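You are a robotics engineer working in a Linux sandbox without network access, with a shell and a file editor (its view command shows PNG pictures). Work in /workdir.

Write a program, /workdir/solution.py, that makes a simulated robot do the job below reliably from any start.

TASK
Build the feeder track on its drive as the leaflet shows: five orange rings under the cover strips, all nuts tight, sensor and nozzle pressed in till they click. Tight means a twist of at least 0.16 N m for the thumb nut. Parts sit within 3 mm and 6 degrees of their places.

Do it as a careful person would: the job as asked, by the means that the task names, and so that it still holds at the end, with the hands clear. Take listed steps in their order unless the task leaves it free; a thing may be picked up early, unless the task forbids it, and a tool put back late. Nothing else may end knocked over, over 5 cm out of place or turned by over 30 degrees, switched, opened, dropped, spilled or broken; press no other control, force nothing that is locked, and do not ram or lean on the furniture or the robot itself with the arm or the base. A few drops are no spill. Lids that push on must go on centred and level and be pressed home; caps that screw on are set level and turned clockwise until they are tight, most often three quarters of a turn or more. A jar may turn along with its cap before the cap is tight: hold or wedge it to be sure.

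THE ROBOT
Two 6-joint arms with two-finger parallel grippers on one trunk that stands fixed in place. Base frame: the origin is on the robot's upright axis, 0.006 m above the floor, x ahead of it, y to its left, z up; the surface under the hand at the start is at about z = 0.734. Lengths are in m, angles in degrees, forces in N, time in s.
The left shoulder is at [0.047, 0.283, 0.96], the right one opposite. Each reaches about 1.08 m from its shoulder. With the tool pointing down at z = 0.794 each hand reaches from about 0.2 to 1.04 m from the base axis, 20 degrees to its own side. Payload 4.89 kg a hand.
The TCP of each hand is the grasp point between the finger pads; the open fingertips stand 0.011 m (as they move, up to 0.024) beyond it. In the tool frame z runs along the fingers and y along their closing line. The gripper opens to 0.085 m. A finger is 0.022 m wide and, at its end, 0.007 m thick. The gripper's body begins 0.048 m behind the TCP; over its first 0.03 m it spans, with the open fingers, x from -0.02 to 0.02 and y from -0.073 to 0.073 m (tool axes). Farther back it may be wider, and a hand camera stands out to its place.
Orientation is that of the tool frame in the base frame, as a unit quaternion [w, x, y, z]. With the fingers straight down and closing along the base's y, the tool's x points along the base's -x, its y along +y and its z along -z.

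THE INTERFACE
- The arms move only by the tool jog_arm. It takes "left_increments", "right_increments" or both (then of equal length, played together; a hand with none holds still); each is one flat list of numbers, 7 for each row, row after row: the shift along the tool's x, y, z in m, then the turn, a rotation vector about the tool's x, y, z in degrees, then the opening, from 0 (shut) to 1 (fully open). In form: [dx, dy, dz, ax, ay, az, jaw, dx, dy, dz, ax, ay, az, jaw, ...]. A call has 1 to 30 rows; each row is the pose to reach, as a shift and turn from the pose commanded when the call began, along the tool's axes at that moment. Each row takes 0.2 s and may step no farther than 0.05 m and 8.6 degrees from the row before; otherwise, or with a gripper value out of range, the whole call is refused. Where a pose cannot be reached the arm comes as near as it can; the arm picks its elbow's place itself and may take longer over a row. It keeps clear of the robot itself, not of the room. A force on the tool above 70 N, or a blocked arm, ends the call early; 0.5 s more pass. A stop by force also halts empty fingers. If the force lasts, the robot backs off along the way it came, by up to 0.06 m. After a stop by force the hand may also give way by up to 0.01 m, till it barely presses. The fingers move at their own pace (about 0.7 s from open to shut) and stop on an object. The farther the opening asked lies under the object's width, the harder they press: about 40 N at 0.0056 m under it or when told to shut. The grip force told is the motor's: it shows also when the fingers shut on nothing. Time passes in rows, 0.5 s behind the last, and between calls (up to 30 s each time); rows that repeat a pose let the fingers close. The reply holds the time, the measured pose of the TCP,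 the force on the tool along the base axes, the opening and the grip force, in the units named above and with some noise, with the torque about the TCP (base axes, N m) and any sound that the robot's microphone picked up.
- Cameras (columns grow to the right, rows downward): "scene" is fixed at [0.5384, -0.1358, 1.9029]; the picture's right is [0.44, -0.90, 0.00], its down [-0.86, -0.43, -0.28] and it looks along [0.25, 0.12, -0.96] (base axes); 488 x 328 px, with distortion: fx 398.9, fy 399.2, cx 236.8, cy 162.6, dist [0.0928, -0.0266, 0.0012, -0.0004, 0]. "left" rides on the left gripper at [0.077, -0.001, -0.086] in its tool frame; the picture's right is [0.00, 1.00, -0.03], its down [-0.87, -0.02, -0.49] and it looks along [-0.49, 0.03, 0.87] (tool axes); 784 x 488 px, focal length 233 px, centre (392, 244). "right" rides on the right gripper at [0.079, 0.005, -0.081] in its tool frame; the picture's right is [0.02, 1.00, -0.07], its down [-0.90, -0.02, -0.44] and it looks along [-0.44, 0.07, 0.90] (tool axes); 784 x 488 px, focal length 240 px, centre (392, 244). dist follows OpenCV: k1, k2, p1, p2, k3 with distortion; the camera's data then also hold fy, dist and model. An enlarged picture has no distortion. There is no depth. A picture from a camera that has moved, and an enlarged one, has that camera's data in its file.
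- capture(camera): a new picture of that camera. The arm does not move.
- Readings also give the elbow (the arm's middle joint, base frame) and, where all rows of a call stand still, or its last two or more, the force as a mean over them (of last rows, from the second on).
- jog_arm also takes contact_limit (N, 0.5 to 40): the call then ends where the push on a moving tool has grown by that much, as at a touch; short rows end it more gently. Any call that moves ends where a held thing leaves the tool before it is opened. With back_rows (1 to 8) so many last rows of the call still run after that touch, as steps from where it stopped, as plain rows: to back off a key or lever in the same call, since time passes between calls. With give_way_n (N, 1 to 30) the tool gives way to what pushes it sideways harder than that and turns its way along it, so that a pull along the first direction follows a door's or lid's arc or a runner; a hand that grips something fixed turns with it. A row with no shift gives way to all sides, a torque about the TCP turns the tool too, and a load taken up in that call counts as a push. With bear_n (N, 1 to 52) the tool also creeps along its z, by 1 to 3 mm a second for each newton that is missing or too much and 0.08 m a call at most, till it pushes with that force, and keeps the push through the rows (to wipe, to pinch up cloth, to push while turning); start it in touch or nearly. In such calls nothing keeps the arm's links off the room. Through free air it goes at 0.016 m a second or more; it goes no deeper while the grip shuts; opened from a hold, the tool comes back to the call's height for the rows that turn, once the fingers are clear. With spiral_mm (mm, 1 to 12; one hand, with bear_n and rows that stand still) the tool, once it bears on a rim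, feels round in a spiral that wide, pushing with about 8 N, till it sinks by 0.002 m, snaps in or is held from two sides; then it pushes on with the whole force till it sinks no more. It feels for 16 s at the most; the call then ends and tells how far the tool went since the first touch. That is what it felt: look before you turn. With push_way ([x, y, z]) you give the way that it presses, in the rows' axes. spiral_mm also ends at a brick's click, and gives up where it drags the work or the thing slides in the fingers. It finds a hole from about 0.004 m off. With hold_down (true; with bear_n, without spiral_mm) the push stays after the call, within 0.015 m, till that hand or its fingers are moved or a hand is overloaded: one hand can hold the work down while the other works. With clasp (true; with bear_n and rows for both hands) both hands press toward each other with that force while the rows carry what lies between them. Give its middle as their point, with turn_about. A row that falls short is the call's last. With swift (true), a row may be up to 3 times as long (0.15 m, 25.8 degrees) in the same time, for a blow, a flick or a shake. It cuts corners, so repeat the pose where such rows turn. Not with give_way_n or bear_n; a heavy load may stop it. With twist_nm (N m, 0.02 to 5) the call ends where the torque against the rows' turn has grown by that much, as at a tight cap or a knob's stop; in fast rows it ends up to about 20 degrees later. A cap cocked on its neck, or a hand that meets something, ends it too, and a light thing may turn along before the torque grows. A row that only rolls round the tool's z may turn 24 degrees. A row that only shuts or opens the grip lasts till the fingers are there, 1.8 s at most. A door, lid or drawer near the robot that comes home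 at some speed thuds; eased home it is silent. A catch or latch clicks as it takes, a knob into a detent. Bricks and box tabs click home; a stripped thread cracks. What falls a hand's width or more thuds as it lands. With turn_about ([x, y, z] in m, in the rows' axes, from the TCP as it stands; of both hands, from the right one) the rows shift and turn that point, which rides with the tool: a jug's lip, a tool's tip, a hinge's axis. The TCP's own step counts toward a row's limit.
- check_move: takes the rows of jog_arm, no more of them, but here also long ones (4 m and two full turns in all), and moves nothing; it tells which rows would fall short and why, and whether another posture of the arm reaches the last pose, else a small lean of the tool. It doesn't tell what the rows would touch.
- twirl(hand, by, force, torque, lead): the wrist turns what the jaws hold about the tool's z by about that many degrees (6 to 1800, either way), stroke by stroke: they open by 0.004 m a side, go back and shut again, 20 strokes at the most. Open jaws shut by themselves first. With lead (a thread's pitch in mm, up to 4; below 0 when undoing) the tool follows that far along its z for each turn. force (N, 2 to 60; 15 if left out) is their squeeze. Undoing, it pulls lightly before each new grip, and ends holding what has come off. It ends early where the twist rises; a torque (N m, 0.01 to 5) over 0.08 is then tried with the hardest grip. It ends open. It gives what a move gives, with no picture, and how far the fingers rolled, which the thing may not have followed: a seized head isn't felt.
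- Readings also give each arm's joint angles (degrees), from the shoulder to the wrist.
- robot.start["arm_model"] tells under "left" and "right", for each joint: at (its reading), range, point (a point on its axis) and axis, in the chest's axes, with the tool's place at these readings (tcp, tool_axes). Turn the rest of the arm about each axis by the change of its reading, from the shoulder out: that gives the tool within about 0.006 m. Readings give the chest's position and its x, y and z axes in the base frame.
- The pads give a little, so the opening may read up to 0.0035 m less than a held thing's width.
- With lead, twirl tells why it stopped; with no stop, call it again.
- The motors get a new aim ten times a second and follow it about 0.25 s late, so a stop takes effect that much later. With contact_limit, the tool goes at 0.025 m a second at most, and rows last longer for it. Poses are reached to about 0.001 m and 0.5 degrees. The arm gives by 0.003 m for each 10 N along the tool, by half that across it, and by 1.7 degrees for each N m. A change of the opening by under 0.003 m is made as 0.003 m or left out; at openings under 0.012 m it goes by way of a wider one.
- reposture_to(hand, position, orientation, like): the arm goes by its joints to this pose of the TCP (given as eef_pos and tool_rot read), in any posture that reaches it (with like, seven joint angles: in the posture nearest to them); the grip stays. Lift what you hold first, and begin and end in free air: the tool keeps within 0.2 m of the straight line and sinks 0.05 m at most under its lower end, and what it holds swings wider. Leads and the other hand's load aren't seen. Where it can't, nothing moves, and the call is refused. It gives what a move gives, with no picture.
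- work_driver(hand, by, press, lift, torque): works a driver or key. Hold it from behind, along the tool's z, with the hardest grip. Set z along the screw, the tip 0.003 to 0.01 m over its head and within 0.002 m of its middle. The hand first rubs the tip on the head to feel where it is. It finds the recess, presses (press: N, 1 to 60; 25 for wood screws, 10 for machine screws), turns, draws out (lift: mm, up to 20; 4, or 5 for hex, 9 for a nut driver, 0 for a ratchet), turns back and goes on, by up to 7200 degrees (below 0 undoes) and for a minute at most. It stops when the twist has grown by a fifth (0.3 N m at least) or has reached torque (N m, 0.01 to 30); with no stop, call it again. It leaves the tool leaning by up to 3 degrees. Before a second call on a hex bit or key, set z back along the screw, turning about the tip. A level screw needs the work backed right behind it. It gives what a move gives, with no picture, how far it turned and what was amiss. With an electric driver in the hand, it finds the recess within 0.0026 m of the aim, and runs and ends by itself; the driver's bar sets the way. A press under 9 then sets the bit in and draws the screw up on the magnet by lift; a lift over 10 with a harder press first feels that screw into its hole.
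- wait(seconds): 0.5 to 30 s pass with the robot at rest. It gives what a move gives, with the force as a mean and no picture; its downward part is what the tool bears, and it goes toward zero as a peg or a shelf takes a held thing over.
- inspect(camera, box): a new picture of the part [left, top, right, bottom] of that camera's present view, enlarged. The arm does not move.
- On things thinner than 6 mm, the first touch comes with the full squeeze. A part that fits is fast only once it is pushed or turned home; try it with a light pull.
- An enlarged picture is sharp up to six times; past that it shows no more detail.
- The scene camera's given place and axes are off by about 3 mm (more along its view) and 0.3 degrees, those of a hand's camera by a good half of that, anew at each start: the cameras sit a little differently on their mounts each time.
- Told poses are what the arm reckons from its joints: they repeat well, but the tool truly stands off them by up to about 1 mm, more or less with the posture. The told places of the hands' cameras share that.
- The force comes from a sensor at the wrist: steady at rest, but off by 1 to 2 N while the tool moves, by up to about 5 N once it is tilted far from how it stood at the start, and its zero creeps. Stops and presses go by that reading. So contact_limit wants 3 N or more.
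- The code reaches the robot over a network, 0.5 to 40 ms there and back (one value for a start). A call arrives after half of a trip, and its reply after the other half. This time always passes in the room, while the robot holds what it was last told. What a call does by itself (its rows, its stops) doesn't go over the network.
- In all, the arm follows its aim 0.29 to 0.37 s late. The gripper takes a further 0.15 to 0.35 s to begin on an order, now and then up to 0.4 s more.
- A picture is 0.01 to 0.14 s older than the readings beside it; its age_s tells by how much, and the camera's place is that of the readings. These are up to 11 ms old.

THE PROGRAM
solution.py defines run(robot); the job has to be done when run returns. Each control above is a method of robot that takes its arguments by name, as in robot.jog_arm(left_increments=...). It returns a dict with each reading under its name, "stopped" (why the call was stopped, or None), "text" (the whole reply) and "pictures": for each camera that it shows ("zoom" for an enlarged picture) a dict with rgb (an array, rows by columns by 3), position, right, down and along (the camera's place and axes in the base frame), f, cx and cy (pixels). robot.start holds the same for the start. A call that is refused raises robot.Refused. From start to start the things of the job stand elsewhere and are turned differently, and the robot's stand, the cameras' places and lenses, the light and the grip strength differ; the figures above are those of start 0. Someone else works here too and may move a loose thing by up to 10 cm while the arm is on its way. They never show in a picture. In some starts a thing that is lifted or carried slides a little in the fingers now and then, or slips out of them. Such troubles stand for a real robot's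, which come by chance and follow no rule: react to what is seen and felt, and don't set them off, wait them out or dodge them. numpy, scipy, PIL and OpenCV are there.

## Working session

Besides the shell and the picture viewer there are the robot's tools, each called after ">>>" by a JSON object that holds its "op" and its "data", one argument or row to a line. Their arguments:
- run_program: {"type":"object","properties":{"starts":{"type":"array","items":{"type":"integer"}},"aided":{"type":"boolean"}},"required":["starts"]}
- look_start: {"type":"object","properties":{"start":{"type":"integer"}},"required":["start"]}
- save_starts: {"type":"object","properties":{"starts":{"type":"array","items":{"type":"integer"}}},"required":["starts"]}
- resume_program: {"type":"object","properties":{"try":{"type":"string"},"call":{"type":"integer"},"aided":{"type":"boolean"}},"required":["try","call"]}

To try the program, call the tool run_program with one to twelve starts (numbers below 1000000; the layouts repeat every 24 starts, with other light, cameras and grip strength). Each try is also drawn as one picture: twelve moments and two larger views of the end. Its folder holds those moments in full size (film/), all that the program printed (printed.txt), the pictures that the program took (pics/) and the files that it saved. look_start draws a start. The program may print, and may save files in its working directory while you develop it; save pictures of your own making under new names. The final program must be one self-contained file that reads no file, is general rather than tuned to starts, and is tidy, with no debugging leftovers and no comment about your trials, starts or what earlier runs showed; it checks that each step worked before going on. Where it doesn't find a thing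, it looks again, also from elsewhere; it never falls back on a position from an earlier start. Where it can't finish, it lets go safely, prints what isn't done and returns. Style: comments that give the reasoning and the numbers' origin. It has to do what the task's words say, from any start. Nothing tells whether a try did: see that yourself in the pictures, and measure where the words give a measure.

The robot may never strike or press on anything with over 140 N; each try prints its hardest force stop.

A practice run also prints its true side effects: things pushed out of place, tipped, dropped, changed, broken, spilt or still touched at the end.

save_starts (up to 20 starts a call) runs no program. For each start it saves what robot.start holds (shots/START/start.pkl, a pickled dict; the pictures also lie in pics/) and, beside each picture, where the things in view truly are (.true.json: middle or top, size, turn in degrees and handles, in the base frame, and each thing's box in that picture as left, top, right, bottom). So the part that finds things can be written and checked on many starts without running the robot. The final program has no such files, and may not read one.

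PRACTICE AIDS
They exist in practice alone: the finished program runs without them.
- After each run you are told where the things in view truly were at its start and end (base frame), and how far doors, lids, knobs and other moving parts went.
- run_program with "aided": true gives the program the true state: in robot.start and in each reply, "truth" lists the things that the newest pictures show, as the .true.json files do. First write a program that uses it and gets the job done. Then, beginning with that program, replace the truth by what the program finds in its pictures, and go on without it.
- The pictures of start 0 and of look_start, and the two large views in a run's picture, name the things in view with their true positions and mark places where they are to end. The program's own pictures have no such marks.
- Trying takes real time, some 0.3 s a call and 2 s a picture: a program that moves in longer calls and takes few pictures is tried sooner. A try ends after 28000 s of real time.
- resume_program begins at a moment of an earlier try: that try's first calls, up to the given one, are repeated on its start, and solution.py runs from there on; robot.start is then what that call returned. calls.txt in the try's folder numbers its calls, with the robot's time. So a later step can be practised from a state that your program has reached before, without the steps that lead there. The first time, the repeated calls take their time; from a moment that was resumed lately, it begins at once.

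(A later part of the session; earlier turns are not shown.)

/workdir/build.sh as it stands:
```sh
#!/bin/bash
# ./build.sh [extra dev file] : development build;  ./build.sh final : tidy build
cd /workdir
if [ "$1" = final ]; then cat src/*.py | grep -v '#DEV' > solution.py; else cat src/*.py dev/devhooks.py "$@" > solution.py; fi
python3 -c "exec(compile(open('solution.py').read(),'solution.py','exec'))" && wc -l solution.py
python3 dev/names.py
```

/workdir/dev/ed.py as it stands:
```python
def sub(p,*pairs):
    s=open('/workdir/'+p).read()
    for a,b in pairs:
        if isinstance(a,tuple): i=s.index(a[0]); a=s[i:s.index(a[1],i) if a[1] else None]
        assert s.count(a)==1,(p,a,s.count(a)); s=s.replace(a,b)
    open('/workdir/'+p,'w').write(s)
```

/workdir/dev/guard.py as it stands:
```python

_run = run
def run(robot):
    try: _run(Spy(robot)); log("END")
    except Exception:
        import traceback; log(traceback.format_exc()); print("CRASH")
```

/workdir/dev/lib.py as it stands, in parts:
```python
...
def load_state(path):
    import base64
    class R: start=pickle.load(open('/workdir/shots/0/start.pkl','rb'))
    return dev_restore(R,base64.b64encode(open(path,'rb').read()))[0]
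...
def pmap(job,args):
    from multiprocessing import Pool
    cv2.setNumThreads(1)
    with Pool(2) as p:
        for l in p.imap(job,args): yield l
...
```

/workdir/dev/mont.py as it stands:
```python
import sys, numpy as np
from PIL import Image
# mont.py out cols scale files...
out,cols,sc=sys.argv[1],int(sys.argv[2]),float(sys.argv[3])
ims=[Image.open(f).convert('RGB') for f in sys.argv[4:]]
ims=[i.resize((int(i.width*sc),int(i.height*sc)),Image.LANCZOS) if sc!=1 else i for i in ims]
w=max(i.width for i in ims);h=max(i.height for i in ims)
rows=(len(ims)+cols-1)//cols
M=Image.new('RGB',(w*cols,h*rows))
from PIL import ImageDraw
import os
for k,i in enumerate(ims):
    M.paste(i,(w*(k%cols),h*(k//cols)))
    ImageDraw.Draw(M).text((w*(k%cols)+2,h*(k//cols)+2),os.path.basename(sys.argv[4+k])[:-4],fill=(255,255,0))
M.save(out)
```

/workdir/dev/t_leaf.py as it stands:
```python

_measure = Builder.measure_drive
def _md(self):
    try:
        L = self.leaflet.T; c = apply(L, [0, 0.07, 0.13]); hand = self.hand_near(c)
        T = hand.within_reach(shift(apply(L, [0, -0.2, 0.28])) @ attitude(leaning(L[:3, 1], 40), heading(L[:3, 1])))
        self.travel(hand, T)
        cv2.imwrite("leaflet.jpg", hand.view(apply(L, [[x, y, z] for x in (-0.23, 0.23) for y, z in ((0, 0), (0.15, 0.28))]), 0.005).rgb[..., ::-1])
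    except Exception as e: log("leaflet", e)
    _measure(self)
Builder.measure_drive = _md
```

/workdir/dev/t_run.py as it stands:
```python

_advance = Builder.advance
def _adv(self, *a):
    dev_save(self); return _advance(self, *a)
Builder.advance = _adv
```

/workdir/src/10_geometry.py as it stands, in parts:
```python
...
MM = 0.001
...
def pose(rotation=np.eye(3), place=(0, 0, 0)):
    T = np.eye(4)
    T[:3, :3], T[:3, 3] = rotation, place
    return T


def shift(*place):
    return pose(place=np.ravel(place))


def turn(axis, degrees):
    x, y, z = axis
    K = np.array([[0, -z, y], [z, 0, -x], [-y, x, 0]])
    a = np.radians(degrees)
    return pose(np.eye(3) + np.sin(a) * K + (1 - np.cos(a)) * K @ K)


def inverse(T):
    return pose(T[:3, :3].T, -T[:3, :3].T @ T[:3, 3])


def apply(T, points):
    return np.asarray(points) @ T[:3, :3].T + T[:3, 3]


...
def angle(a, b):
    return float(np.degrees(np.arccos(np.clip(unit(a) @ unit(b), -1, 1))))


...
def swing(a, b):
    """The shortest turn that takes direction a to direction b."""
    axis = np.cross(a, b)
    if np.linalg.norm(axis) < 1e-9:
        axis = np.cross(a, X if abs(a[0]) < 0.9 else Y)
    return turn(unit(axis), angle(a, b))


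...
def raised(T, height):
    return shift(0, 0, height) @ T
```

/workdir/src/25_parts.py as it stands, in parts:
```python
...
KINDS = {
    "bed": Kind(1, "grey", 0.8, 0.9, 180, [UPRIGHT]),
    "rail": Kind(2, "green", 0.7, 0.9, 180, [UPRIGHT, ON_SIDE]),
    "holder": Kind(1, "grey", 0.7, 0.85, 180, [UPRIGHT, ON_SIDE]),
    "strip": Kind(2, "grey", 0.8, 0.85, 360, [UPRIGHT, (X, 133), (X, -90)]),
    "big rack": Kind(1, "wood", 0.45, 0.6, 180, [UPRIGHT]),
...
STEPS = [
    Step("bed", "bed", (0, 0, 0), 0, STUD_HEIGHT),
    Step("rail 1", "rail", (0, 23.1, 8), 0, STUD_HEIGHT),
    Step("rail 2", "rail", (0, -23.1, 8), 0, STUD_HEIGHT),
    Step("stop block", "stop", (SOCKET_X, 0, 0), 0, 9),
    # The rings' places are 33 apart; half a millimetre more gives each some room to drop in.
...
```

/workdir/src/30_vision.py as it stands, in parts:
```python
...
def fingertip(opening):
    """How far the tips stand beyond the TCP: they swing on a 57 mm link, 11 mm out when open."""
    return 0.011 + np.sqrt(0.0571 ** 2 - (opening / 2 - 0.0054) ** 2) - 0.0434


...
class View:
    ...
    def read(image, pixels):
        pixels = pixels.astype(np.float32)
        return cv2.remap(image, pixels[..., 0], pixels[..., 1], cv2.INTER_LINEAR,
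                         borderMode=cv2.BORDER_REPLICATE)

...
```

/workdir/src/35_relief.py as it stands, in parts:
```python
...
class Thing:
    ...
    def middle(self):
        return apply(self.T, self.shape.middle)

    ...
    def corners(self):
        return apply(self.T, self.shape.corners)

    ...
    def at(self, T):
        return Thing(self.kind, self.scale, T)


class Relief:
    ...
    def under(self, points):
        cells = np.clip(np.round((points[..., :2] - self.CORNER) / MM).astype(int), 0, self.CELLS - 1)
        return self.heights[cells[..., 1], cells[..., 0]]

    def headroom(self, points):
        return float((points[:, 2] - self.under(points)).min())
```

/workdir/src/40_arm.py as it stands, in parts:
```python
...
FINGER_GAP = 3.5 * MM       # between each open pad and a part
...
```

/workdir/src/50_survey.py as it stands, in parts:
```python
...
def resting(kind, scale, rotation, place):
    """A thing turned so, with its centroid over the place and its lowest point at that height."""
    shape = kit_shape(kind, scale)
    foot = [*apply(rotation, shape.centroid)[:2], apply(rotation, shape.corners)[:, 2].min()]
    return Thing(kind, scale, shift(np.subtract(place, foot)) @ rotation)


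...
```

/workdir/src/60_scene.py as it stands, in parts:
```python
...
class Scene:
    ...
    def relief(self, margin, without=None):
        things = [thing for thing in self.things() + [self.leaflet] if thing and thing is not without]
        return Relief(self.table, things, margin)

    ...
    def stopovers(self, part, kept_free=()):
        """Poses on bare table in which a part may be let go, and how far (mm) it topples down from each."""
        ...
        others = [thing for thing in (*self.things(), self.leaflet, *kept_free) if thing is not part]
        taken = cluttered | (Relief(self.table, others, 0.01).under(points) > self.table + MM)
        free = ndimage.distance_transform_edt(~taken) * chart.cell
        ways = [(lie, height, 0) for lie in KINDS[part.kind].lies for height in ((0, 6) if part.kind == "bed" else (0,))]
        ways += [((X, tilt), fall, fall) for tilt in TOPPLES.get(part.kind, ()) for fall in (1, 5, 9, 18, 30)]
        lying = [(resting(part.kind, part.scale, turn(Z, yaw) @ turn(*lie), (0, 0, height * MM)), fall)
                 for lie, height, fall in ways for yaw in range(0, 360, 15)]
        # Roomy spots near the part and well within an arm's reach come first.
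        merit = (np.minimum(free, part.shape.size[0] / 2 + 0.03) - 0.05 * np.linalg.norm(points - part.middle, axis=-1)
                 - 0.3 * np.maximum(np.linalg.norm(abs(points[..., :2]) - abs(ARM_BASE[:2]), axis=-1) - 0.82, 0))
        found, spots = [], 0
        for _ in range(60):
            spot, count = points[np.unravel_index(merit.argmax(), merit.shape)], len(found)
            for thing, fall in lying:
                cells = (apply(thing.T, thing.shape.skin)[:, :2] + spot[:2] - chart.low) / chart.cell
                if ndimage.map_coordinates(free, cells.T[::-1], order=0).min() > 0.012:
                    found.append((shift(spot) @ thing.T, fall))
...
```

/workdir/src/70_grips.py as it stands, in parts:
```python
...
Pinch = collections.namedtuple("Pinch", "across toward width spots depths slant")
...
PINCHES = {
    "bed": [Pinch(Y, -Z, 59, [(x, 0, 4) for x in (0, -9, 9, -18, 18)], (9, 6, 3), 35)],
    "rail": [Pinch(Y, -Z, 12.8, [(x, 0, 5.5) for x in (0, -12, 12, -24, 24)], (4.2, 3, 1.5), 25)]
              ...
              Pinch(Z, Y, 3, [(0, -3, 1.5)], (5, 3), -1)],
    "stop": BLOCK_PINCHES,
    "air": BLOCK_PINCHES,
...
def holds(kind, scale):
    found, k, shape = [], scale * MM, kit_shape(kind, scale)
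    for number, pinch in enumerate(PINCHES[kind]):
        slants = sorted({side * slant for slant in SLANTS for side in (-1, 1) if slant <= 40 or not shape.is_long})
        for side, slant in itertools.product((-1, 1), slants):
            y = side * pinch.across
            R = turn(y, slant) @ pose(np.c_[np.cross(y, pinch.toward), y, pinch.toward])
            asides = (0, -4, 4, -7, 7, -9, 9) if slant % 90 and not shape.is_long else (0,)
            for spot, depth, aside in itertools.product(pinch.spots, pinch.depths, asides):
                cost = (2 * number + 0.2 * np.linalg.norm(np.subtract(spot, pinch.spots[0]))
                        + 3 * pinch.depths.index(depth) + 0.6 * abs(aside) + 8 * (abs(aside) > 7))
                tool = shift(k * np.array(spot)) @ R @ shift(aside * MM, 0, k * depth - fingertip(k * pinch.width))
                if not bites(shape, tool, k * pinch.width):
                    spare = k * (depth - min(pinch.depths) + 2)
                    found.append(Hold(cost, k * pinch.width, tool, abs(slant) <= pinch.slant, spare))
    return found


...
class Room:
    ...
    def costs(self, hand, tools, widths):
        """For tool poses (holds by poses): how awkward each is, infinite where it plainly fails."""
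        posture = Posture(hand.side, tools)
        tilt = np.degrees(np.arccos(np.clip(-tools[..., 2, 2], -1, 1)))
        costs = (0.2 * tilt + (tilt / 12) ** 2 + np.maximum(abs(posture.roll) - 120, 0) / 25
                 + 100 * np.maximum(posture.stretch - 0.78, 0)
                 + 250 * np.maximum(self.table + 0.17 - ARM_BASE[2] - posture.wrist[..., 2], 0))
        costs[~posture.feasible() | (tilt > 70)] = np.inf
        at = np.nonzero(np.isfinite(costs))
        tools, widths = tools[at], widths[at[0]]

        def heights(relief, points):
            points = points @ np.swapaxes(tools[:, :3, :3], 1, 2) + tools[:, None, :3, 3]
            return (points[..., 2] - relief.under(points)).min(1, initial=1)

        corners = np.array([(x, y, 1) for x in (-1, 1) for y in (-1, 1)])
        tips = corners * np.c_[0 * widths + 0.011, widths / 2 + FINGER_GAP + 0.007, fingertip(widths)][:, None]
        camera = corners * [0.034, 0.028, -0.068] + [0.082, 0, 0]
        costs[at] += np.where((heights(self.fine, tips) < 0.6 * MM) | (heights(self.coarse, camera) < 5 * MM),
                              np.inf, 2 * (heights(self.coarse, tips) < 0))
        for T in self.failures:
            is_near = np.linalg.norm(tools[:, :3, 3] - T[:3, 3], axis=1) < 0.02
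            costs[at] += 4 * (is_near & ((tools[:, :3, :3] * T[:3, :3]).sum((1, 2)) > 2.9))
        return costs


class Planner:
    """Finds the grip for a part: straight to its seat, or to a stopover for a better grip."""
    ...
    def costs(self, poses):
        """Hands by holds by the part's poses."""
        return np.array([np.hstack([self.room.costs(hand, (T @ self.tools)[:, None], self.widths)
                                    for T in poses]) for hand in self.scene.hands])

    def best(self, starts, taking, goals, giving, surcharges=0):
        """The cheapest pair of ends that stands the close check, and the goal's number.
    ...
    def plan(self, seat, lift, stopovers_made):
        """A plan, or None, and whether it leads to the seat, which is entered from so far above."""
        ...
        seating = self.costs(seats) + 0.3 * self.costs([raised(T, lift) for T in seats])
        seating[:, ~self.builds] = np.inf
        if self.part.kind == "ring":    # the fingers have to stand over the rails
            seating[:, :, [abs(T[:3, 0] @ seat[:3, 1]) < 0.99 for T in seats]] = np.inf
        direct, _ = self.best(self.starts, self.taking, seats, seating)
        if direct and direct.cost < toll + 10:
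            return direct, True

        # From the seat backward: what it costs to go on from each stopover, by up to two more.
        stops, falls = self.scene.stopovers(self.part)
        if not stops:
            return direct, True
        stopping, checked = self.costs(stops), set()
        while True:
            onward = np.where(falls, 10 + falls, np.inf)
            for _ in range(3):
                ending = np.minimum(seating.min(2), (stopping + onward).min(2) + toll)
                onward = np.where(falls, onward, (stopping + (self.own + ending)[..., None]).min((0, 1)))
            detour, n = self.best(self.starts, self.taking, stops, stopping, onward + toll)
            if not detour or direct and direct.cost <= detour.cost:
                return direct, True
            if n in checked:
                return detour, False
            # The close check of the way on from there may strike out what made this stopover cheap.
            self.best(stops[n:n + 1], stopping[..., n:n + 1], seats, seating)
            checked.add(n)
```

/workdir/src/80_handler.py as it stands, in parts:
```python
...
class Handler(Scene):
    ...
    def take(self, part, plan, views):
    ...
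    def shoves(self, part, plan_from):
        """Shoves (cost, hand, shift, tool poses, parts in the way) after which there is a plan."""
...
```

```bash
cd /workdir && python3 dev/mont.py /tmp/a.png 2 1 runs/022_start54/leaflet.jpg runs/022_start58/leaflet.jpg runs/021_start3/leaflet.jpg runs/022_start58/map.png; dev/lg 022_start56 0 900 "lowered|rubbed|press|misfit|nudge|proof|block" | cut -c1-110 | awk '{printf "%s | ", $0} END{print ""}'
```

```text
80  lowered 0.9742 [0.39 -0.24] [-0.1 0.3 -1.8] | 86  misfit 0.1247 0.1141 0.255 | 106  lowered -0.1079 [-0.1 -0.31] [-1.3 0.3 5.2] | 112  misfit 0.5987 -0.2715 0.0172 | 132  lowered -0.3213 [0.07 -0.08] [-0.8 0.8 1.9] | 138  misfit 0.5813 0.3207 0.0468 | 138  === step 3 stop block | 160  lowered 0.3208 [0.32 0.3 ] [0.9 -1.2 5. ] | 162  === step 3 stop block | 167  misfit 0.0916 -0.8341 0.202 | 192  rubbed -1.2485 [0.2 -0.8 -1.3] [-0.1 1.4 3.3] | 192  lowered -1.2485 [-0.19 0.76] [-0.1 1.4 3.3] | 198  misfit 0.3819 0.2709 0.0 | 218  rubbed -1.7453 [0.2 -0.4 -1.7] [-1.5 0.3 2.6] | 218  lowered -1.7453 [-0.15 0.38] [-1.5 0.3 2.6] | 224  misfit 0.7789 0.1242 0.0 | 244  lowered -2.2023 [-0.23 0.34] [-0.5 1.5 4.2] | 250  misfit 0.7026 -0.1053 0.0 | 273  rubbed -1.9154 [-0.3 -0.4 -2. ] [-1.6 1. 3.7] | 273  lowered -1.9154 [-0.25 -0.42] [-1.6 1. 3.7] | 280  misfit 0.9695 0.4302 0.0 | 317  rubbed -1.6677 [-0.1 -0.8 -1.6] [-0.3 0.8 3.1] | 317  lowered -1.6677 [0.12 0.77] [-0.3 0.8 3.1] | 323  misfit 0.0179 0.0969 0.0 | 323  === step 9 air block | 343  lowered -0.3629 [-0.2 -0.05] [-2.7 1.1 7.6] | 345  === step 9 air block | 349  misfit 0.1557 -0.0026 0.4695 | 361  nudge 3.8243 [0.708, 0.6576, 0.7034] ['err [-0.3 -0.1 0.2] tilt 131', 'err [-0.2 -0.1 0.3] tilt 131', 'er | 386  lowered -0.2875 [0.04 -0.31] [-2.2 1.9 4.9] | 392  misfit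 0.2601 -0.437 0.2614 | 412  lowered -0.8998 [0.58 0.33] [-2.1 1.8 5.9] | 418  misfit 0.5492 -0.4363 0.2861 | 440  lowered 5.2583 [-0.01 0.08] [-0.3 0. 0.8] | 446  misfit 0.2492 5.0514 0.0 | 479  proof True 0.9829 -0.26 | 486  misfit 0.333 0.2625 0.0 | 506  lowered 5.0374 [0.56 -0.52] [0. 0.9 0.3] | 512  misfit 0.475 4.7659 0.0 | 545  proof True 1.0674 -0.23 | 552  misfit 0.4342 0.0663 0.0 | 572  lowered 4.9907 [0.54 -0.08] [-0.9 0.5 0.8] | 578  misfit 0.4364 4.7843 0.0 | 611  proof True 1.217 -0.19 | 618  misfit 0.5141 -0.0927 0.0 | 638  lowered 4.9446 [-0.06 0.51] [-0.3 0.9 1.4] | 644  misfit 0.5676 4.8242 0.0 | 677  proof True 0.7055 -0.22 | 684  misfit 0.515 0.0975 0.0 | 698  block 0.9035 [0.25 -0.21 -0.29][-0. 0. 0.16] | 705  lowered 6.2446 [0.38 0.24] [1.7 3.3 1.6] | 711  misfit 0.3737 5.5157 0.0 | 716  press 15 [0.8445 0.1325 -1.5816] [-1.5 0.9 14.5] | 717  press 28 [0.7445 -0.1675 -5.8816] [-4.6 0.3 27.8] | 722  misfit 0.3449 -0.1521 0.0 | 751  block 0.9016 [-0.34 -0. 0.12][0. 0. -0.24] | 758  lowered 1.7109 [0.05 0.46] [1.1 0.5 4. ] | 764  misfit 0.1851 1.0624 0.0 | 769  press 15 [0.2879 -0.2801 -0.4931] [-1. 1.4 15.4] | 770  press 28 [0.3879 -0.3801 -1.3931] [-3.4 2.3 28.7] | 775  misfit 0.0972 -0.3813 0.0 | 
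```

View /tmp/a.png

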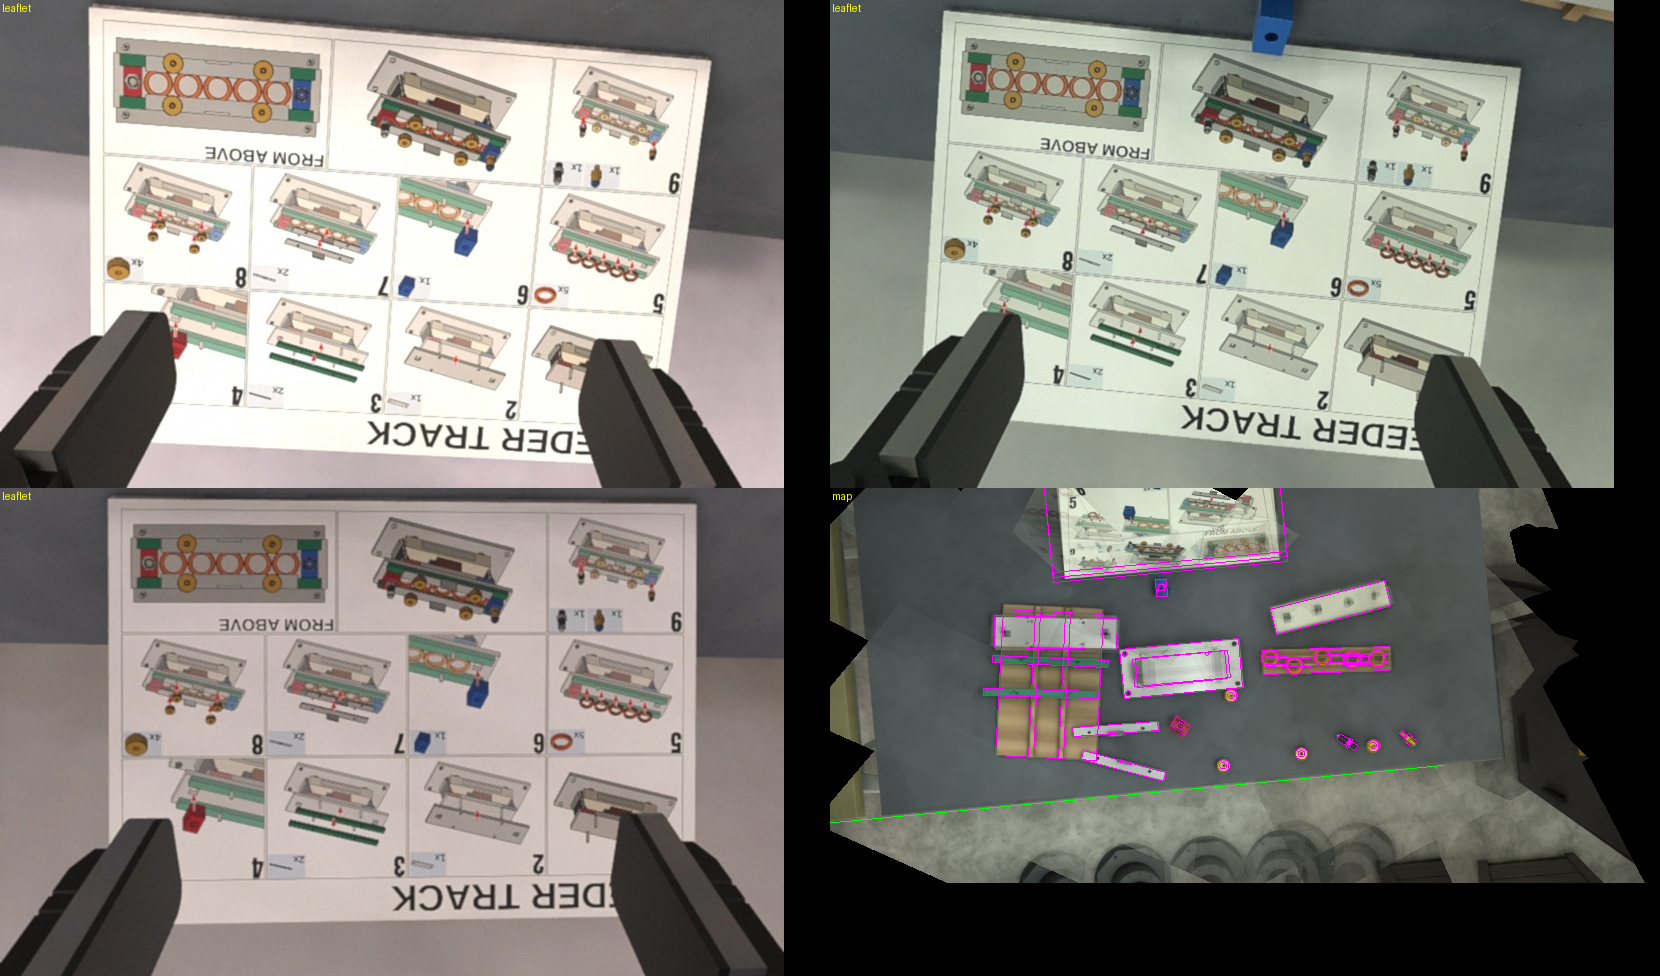

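```bash
cd /workdir && cat > dev/drops.py <<'EOF'
exec(open('/workdir/dev/lib.py').read())
def seat_of(sc,st):
    k=sc.scale*MM; place=shift(k*np.array(st.place))@turn(Z,st.yaw)
    seat,lift=sc.drive.T@place,k*(st.entry-st.place[2])
    if st.kind=='ring': seat,lift=raised(seat,lift-.8*MM),0
    return place,seat,lift
def chain(sc,part,seat,lift,shove=True):
    txt=''
    for n in range(6):
        p,d=Planner(sc,part,part.T).plan(seat,lift+2*MM,n)
        if not p:
            if not shove: return False,txt
            for c,h,by,(s0,s1),way in sc.shoves(part,lambda s,T:Planner(s,part,T).plan(seat,lift+2*MM,n)[0]):
                txt+=f'S{np.linalg.norm(by)/MM:.0f}>'; part.T=shift(by)@part.T; sc.loose=[t for t in sc.loose if t not in way]; break
            else: return False,txt
            continue
        a0,a1=angle(p.take[:3,2],-Z),angle((p.goal@p.hold.tool)[:3,2],-Z)
        txt+=f'{p.hand.side[0]}{a0:.0f}/{a1:.0f}'
        if d: return True,txt
        txt+='>'; part.T=p.goal
        if not any(abs(angle(part.T[:3,2],Z)-abs(l[1]))<3 for l in KINDS[part.kind].lies):
            txt+=f'T{(part.corners[:,2].min()-sc.table)/MM:.0f}'; part.T=resting(part.kind,part.scale,swing(part.T[:3,2],Z)@pose(part.T[:3,:3]),[*part.middle[:2],sc.table]).T
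    return False,txt
def job(arg):
    a,n=arg; sc=load_state(f'/workdir/data/state_{a}.pkl'); rng=np.random.default_rng(a*100+n); out=[]
    sc.loose=[t.at(raised(t.T,sc.table-t.T[2,3])) if 'rack' in t.kind else t for t in sc.loose]
    for i,st in enumerate(STEPS):
        place,seat,lift=seat_of(sc,st)
        c=sorted((t for t in sc.loose if t.kind==st.kind),key=lambda t:np.linalg.norm(t.middle-seat[:3,3]))
        if c: sc.loose.remove(c[0])
        if i==n: break
        sc.built.append(Thing(st.kind,sc.scale,place))
    R=sc.relief(0.001); loose=sc.loose
    for lie in KINDS[st.kind].lies:
        while True:
            u=rng.random(); xy=c[0].middle[:2]*u+seat[:2,3]*(1-u)+rng.normal(0,.03,2)
            part=resting(st.kind,sc.scale,turn(Z,rng.random()*360)@turn(*lie),[*xy,sc.table])
            if R.headroom(apply(part.T,part.shape.skin))>-1e-4: break
        sc.loose=loose+[part]; t0=time.time(); loc=np.round(apply(inverse(sc.drive.T),part.middle)[:2]*1000)
        ok,txt=chain(sc,part,seat,lift,SHOVE)
        out.append((st.kind,f'{"XY"[int(lie[0][1])]}{lie[1]}',a,ok,txt,loc,round(time.time()-t0)))
    return out
SHOVE=int(sys.argv[1])
if __name__=='__main__':
    res=collections.defaultdict(list)
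    for out in pmap(job,[(a,int(n)) for n in sys.argv[2:] for a in range(24,36)]):
        for o in out: res[o[:2]].append(o[2:])
    for k,v in res.items():
        print(k,sum(o[1] for o in v),'ok e.g.',[o[2] for o in v if o[1]][:3],'max',max(o[4] for o in v),'s FAIL',[(o[0],o[2],*map(int,o[3])) for o in v if not o[1]])
EOF
time python3 dev/drops.py 0 0 1 3 6 10 13 16 17
```

```text
('bed', 'X0') 3 ok e.g. ['l0/0', 'l0/0', 'l0/0>r0/0'] max 1 s FAIL [(24, '', -12, 109), (25, '', -37, 77), (26, '', -161, -13), (27, '', -148, -8), (29, '', -149, 0), (32, '', -300, 215), (33, '', -299, 105), (34, '', -10, 100), (35, '', -9, 82)]
('rail', 'X0') 7 ok e.g. ['l9/9', 'l3/3', 'r9/9'] max 1 s FAIL [(24, '', 4, 52), (30, '', -120, 38), (33, '', -133, -14), (34, '', -29, 75), (35, '', 8, 69)]
('rail', 'X90') 0 ok e.g. [] max 0 s FAIL [(24, '', -31, 85), (25, '', -158, 38), (26, '', -138, -30), (27, '', -149, -8), (28, '', -171, 34), (29, '', -147, 6), (30, '', -135, -21), (31, '', -140, 95), (32, '', -92, 98), (33, '', -129, 1), (34, '', -138, 43), (35, '', -44, 66)]
('stop', 'X0') 12 ok e.g. ['r6/6', 'r0/0', 'r0/0'] max 1 s FAIL []
('stop', 'X90') 12 ok e.g. ['r50/40', 'l30/30>r50/40', 'r55/35'] max 4 s FAIL []
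('stop', 'Y90') 10 ok e.g. ['l35/55>r0/0', 'l50/40>r0/0', 'l35/55>r0/0'] max 28 s FAIL [(29, 'r15/15>l0/0>l0/0>l0/0>l0/0>l0/0>', 136, -22), (32, 'l5/5>l0/0>l0/0>l0/0>l0/0>l0/0>', 148, 1)]
('stop', 'X39') 12 ok e.g. ['l16/55', 'r19/20', 'r19/20'] max 4 s FAIL []
('stop', 'X180') 11 ok e.g. ['r5/5>r35/55>r50/40', 'l35/55>r50/40', 'r50/40>r55/35'] max 8 s FAIL [(31, '', 127, 9)]
('ring', 'X0') 11 ok e.g. ['r0/0', 'r0/0', 'r0/0'] max 4 s FAIL [(30, '', 52, 78)]
('ring', 'X180') 12 ok e.g. ['r0/0>r70/40>T1r0/0', 'r60/50>T30r0/0', 'l65/45>T18r0/0'] max 9 s FAIL []
('strip', 'X0') 10 ok e.g. ['r0/0', 'r0/0', 'r9/9'] max 1 s FAIL [(24, '', -113, 42), (35, '', -194, -88)]
('strip', 'X133') 8 ok e.g. ['l35/23>T1r0/0', 'r31/24>T1r0/0', 'l43/23>T1r0/0'] max 1 s FAIL [(24, '', -6, 76), (27, '', -54, 103), (29, '', -59, -96), (32, '', -153, -18)]
('strip', 'X-90') 12 ok e.g. ['l10/31>T5l0/0', 'l0/30>T1r0/0', 'l28/38>T5r0/0'] max 1 s FAIL []
('nut', 'X0') 11 ok e.g. ['l0/0', 'r35/35', 'l0/0'] max 4 s FAIL [(31, '', 50, 58)]
('nut', 'X90') 11 ok e.g. ['l50/40', 'l21/34>l31/20', 'r45/45'] max 3 s FAIL [(33, '', -56, 71)]
('nut', 'X51') 11 ok e.g. ['l31/20', 'l9/4>l31/20', 'l31/20'] max 4 s FAIL [(30, '', 96, 70)]
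('nut', 'X180') 10 ok e.g. ['r70/20>l50/40', 'r65/25>l45/45', 'r70/20>r50/40'] max 14 s FAIL [(24, 'l5/5>l0/0>l0/0>l0/0>l0/0>l0/0>', -86, -66), (30, '', 245, 115)]
('nozzle', 'X0') 12 ok e.g. ['l0/0', 'l0/0', 'r6/6'] max 2 s FAIL []
('nozzle', 'X93') 12 ok e.g. ['r53/40', 'l53/40', 'r54/40'] max 5 s FAIL []
('nozzle', 'X180') 0 ok e.g. [] max 0 s FAIL [(24, '', 56, -77), (25, '', 75, -90), (26, '', 278, 13), (27, '', 134, -47), (28, '', 296, -186), (29, '', 115, -58), (30, '', 38, 110), (31, '', -27, -93), (32, '', -72, 89), (33, '', 216, -56), (34, '', 172, -63), (35, '', 64, 132)]
('sensor', 'X0') 12 ok e.g. ['r0/0', 'r3/3', 'r0/0'] max 2 s FAIL []
('sensor', 'X94') 11 ok e.g. ['r49/45', 'r1/1>r49/45', 'r49/45'] max 9 s FAIL [(26, '', 96, 72)]
('sensor', 'X180') 6 ok e.g. ['r40/46>r54/40', 'l45/41>r54/40', 'l35/51>l49/45'] max 9 s FAIL [(24, '', 435, -37), (25, '', 38, 92), (27, '', 163, -100), (29, '', 120, -15), (30, '', 143, -114), (31, '', -37, 111)]
real	5m27.989s
user	10m25.909s
sys	0m9.372s
```

```bash
cd /workdir && python3 - <<'EOF'
exec(open('/workdir/dev/ed.py').read())
sub('src/70_grips.py',
(('    "bed": [Pinch(Y','    "stop": BLOCK'),
'''    "bed": [Pinch(Y, -Z, 59, [(x, 0, 4) for x in (0, -9, 9, -18, 18)], (9, 6, 3, 1), 35),
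            Pinch(Y, -Z, 59, [(x, 0, 4) for x in (-34, 34, -50, 50)], (6, 3, 1), -1)],
    "rail": [Pinch(Y, -Z, 12.8, [(x, 0, 5.5) for x in (0, -12, 12, -24, 24)], (4.2, 3, 1.5), 25),
             Pinch(Y, -Z, 12.8, [(x, 0, 5.5) for x in (-45, 45, -70, 70, -95, 95)], (4.2, 1.5), -1)]
    + [Pinch(Z, side * Y, 9, [(x, 0, 4.5) for x in (0, -30, 30, -60, 60, -90, 90)], (5, 2, -1), -1)
       for side in (-1, 1)],
    "strip": [Pinch(Y, -Z, 2.8, [(0, 7, 11)], (6.5, 4), 30),
              Pinch(Z, -Y, 3, [(x, 6, 1.5) for x in (-28, 28, -48, 48, -68, 68)], (4, 2.5), -1),
              Pinch(Z, Y, 3, [(x, -3, 1.5) for x in (0, -35, 35, -68, 68)], (5, 3), -1),
              Pinch(Y, -Z, 16.8, [(x, 0, 2) for x in (-35, 35, -68, 68)], (1.2,), -1)],
'''),
("0.2 * np.linalg.norm(np.subtract(spot, pinch.spots[0]))","0.2 * (abs(spot[0]) + abs(spot[2] - pinch.spots[0][2]))"),
(("        corners = np.array([(x, y, 1)","        for T in self.failures"),
'''        corners = np.array([(x, y, 1) for x in (-1, 1) for y in (-1, 1)])
        pads = np.c_[0 * widths, widths / 2 + FINGER_GAP, fingertip(widths)][:, None]
        tips = corners * (pads + [0.011, 0.007, 0])
        body = np.hstack([corners * (pads + [0.0195, 0.013, -0.046]), corners * (pads + [0.014, 0.031, -0.055]),
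                          corners * (0 * pads + [0.034, 0.028, -0.068]) + [0.082, 0, 0]])
        wrist = 0 * pads + [0, 0, -0.19]
        meets = ((heights(self.fine, tips) < 0.6 * MM) | (heights(self.coarse, body) < 5 * MM)
                 | (heights(self.coarse, wrist) < 0.07))
        costs[at] += np.where(meets, np.inf, 2 * (heights(self.coarse, tips) < 0))
'''),
(("        # From the seat backward",None),
'''        stops, falls = self.scene.stopovers(self.part)
        if not stops:
            return direct, True
        goals, giving = seats + stops, np.dstack([seating, self.costs(stops)])
        ends = np.r_[np.zeros(len(seats)), np.where(falls, toll + 10 + falls, np.inf)]
        for _ in range(40):
            # From the seat backward: what it costs to go on from each stopover, by up to two more.
            onward, struck = ends, np.isinf(giving).sum()
            for _ in range(3):
                from_hold = self.own + (giving + onward).min(2)
                onward = np.where(np.isinf(ends), toll + (giving + from_hold[..., None]).min((0, 1)), ends)
            plan, first = _, n = self.best(self.starts, self.taking, goals, giving, onward)
            # The close check of the way on may strike out what made that stopover cheap.
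            for _ in range(3):
                if n is not None and np.isinf(ends[n]):
                    _, n = self.best(goals[n:n + 1], giving[..., n:n + 1], goals, giving, onward)
            if not plan or np.isinf(giving).sum() == struck:
                break
        return plan, bool(plan) and first < len(seats)
'''))
sub('src/60_scene.py',("np.minimum(free, part.shape.size[0] / 2 + 0.03)","np.minimum(free, part.shape.size[0] / 2 + 0.05)"))
sub('dev/drops.py',
("            if R.headroom(apply(part.T,part.shape.skin))>-1e-4: break",
"""            h=-R.headroom(apply(part.T,part.shape.skin))
            if h<1e-4: break
            if h<0.0145 and part.shape.is_long and R.under(part.middle)>sc.table+MM: part.T=raised(part.T,h); break"""))
EOF
time python3 dev/drops.py 0 0 1 3 10 13
```

```text
('bed', 'X0') 10 ok e.g. ['l0/0', 'l0/0', 'l0/0'] max 1 s FAIL [(29, '', -149, 0), (35, '', -222, 183)]
('rail', 'X0') 12 ok e.g. ['l0/0', 'l0/0', 'l3/3'] max 2 s FAIL []
('rail', 'X90') 12 ok e.g. ['l0/45>T9l0/0', 'l0/45>T9l0/0', 'l0/45>T9l3/3'] max 4 s FAIL []
('stop', 'X0') 12 ok e.g. ['r6/6', 'r0/0', 'r0/0'] max 1 s FAIL []
('stop', 'X90') 12 ok e.g. ['r50/40', 'l30/30>r50/40', 'r55/35'] max 5 s FAIL []
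('stop', 'Y90') 12 ok e.g. ['l35/55>r0/0', 'l50/40>r0/0', 'l35/55>r0/0'] max 10 s FAIL []
('stop', 'X39') 12 ok e.g. ['l16/55', 'r19/20', 'r19/20'] max 5 s FAIL []
('stop', 'X180') 11 ok e.g. ['r5/5>l35/55>l50/40', 'l35/55>r50/40', 'r50/40>r55/35'] max 9 s FAIL [(31, '', 127, 9)]
('strip', 'X0') 12 ok e.g. ['l0/0', 'r0/0', 'r0/0'] max 0 s FAIL []
('strip', 'X133') 9 ok e.g. ['l40/25>T1l0/0', 'l35/23>T1r0/0', 'r31/24>T1r0/0'] max 3 s FAIL [(27, '', -54, 103), (29, '', -59, -96), (35, '', -191, 34)]
('strip', 'X-90') 11 ok e.g. ['l0/30>T1l0/0', 'l0/30>T1r0/0', 'l0/30>T1r0/0'] max 3 s FAIL [(28, '', 49, -47)]
('nut', 'X0') 11 ok e.g. ['l0/0', 'r35/35', 'l0/0'] max 3 s FAIL [(31, '', 50, 58)]
('nut', 'X90') 11 ok e.g. ['l50/40', 'l21/34>l31/20', 'r45/45'] max 4 s FAIL [(33, '', -56, 71)]
('nut', 'X51') 11 ok e.g. ['l31/20', 'l9/4>l31/20', 'l31/20'] max 4 s FAIL [(30, '', 96, 70)]
('nut', 'X180') 11 ok e.g. ['l5/5>l70/20>l50/40', 'r70/20>l50/40', 'r65/25>l45/45'] max 7 s FAIL [(30, '', 245, 115)]
real	3m27.973s
user	6m36.308s
sys	0m4.966s
```

```bash
cd /workdir && ./build.sh dev/t_run.py dev/t_leaf.py dev/guard.py && (nohup sh -c 'for i in $(seq 1 60); do free -m | awk "NR==2{print \$3}"; sleep 20; done' > /tmp/mem.log 2>&1 &) ; df -h /workdir | tail -1; du -sh runs
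```

```text
2290 solution.py
/dev/vda        252G  4.2G   78G   6% /
2.0G	runs
```

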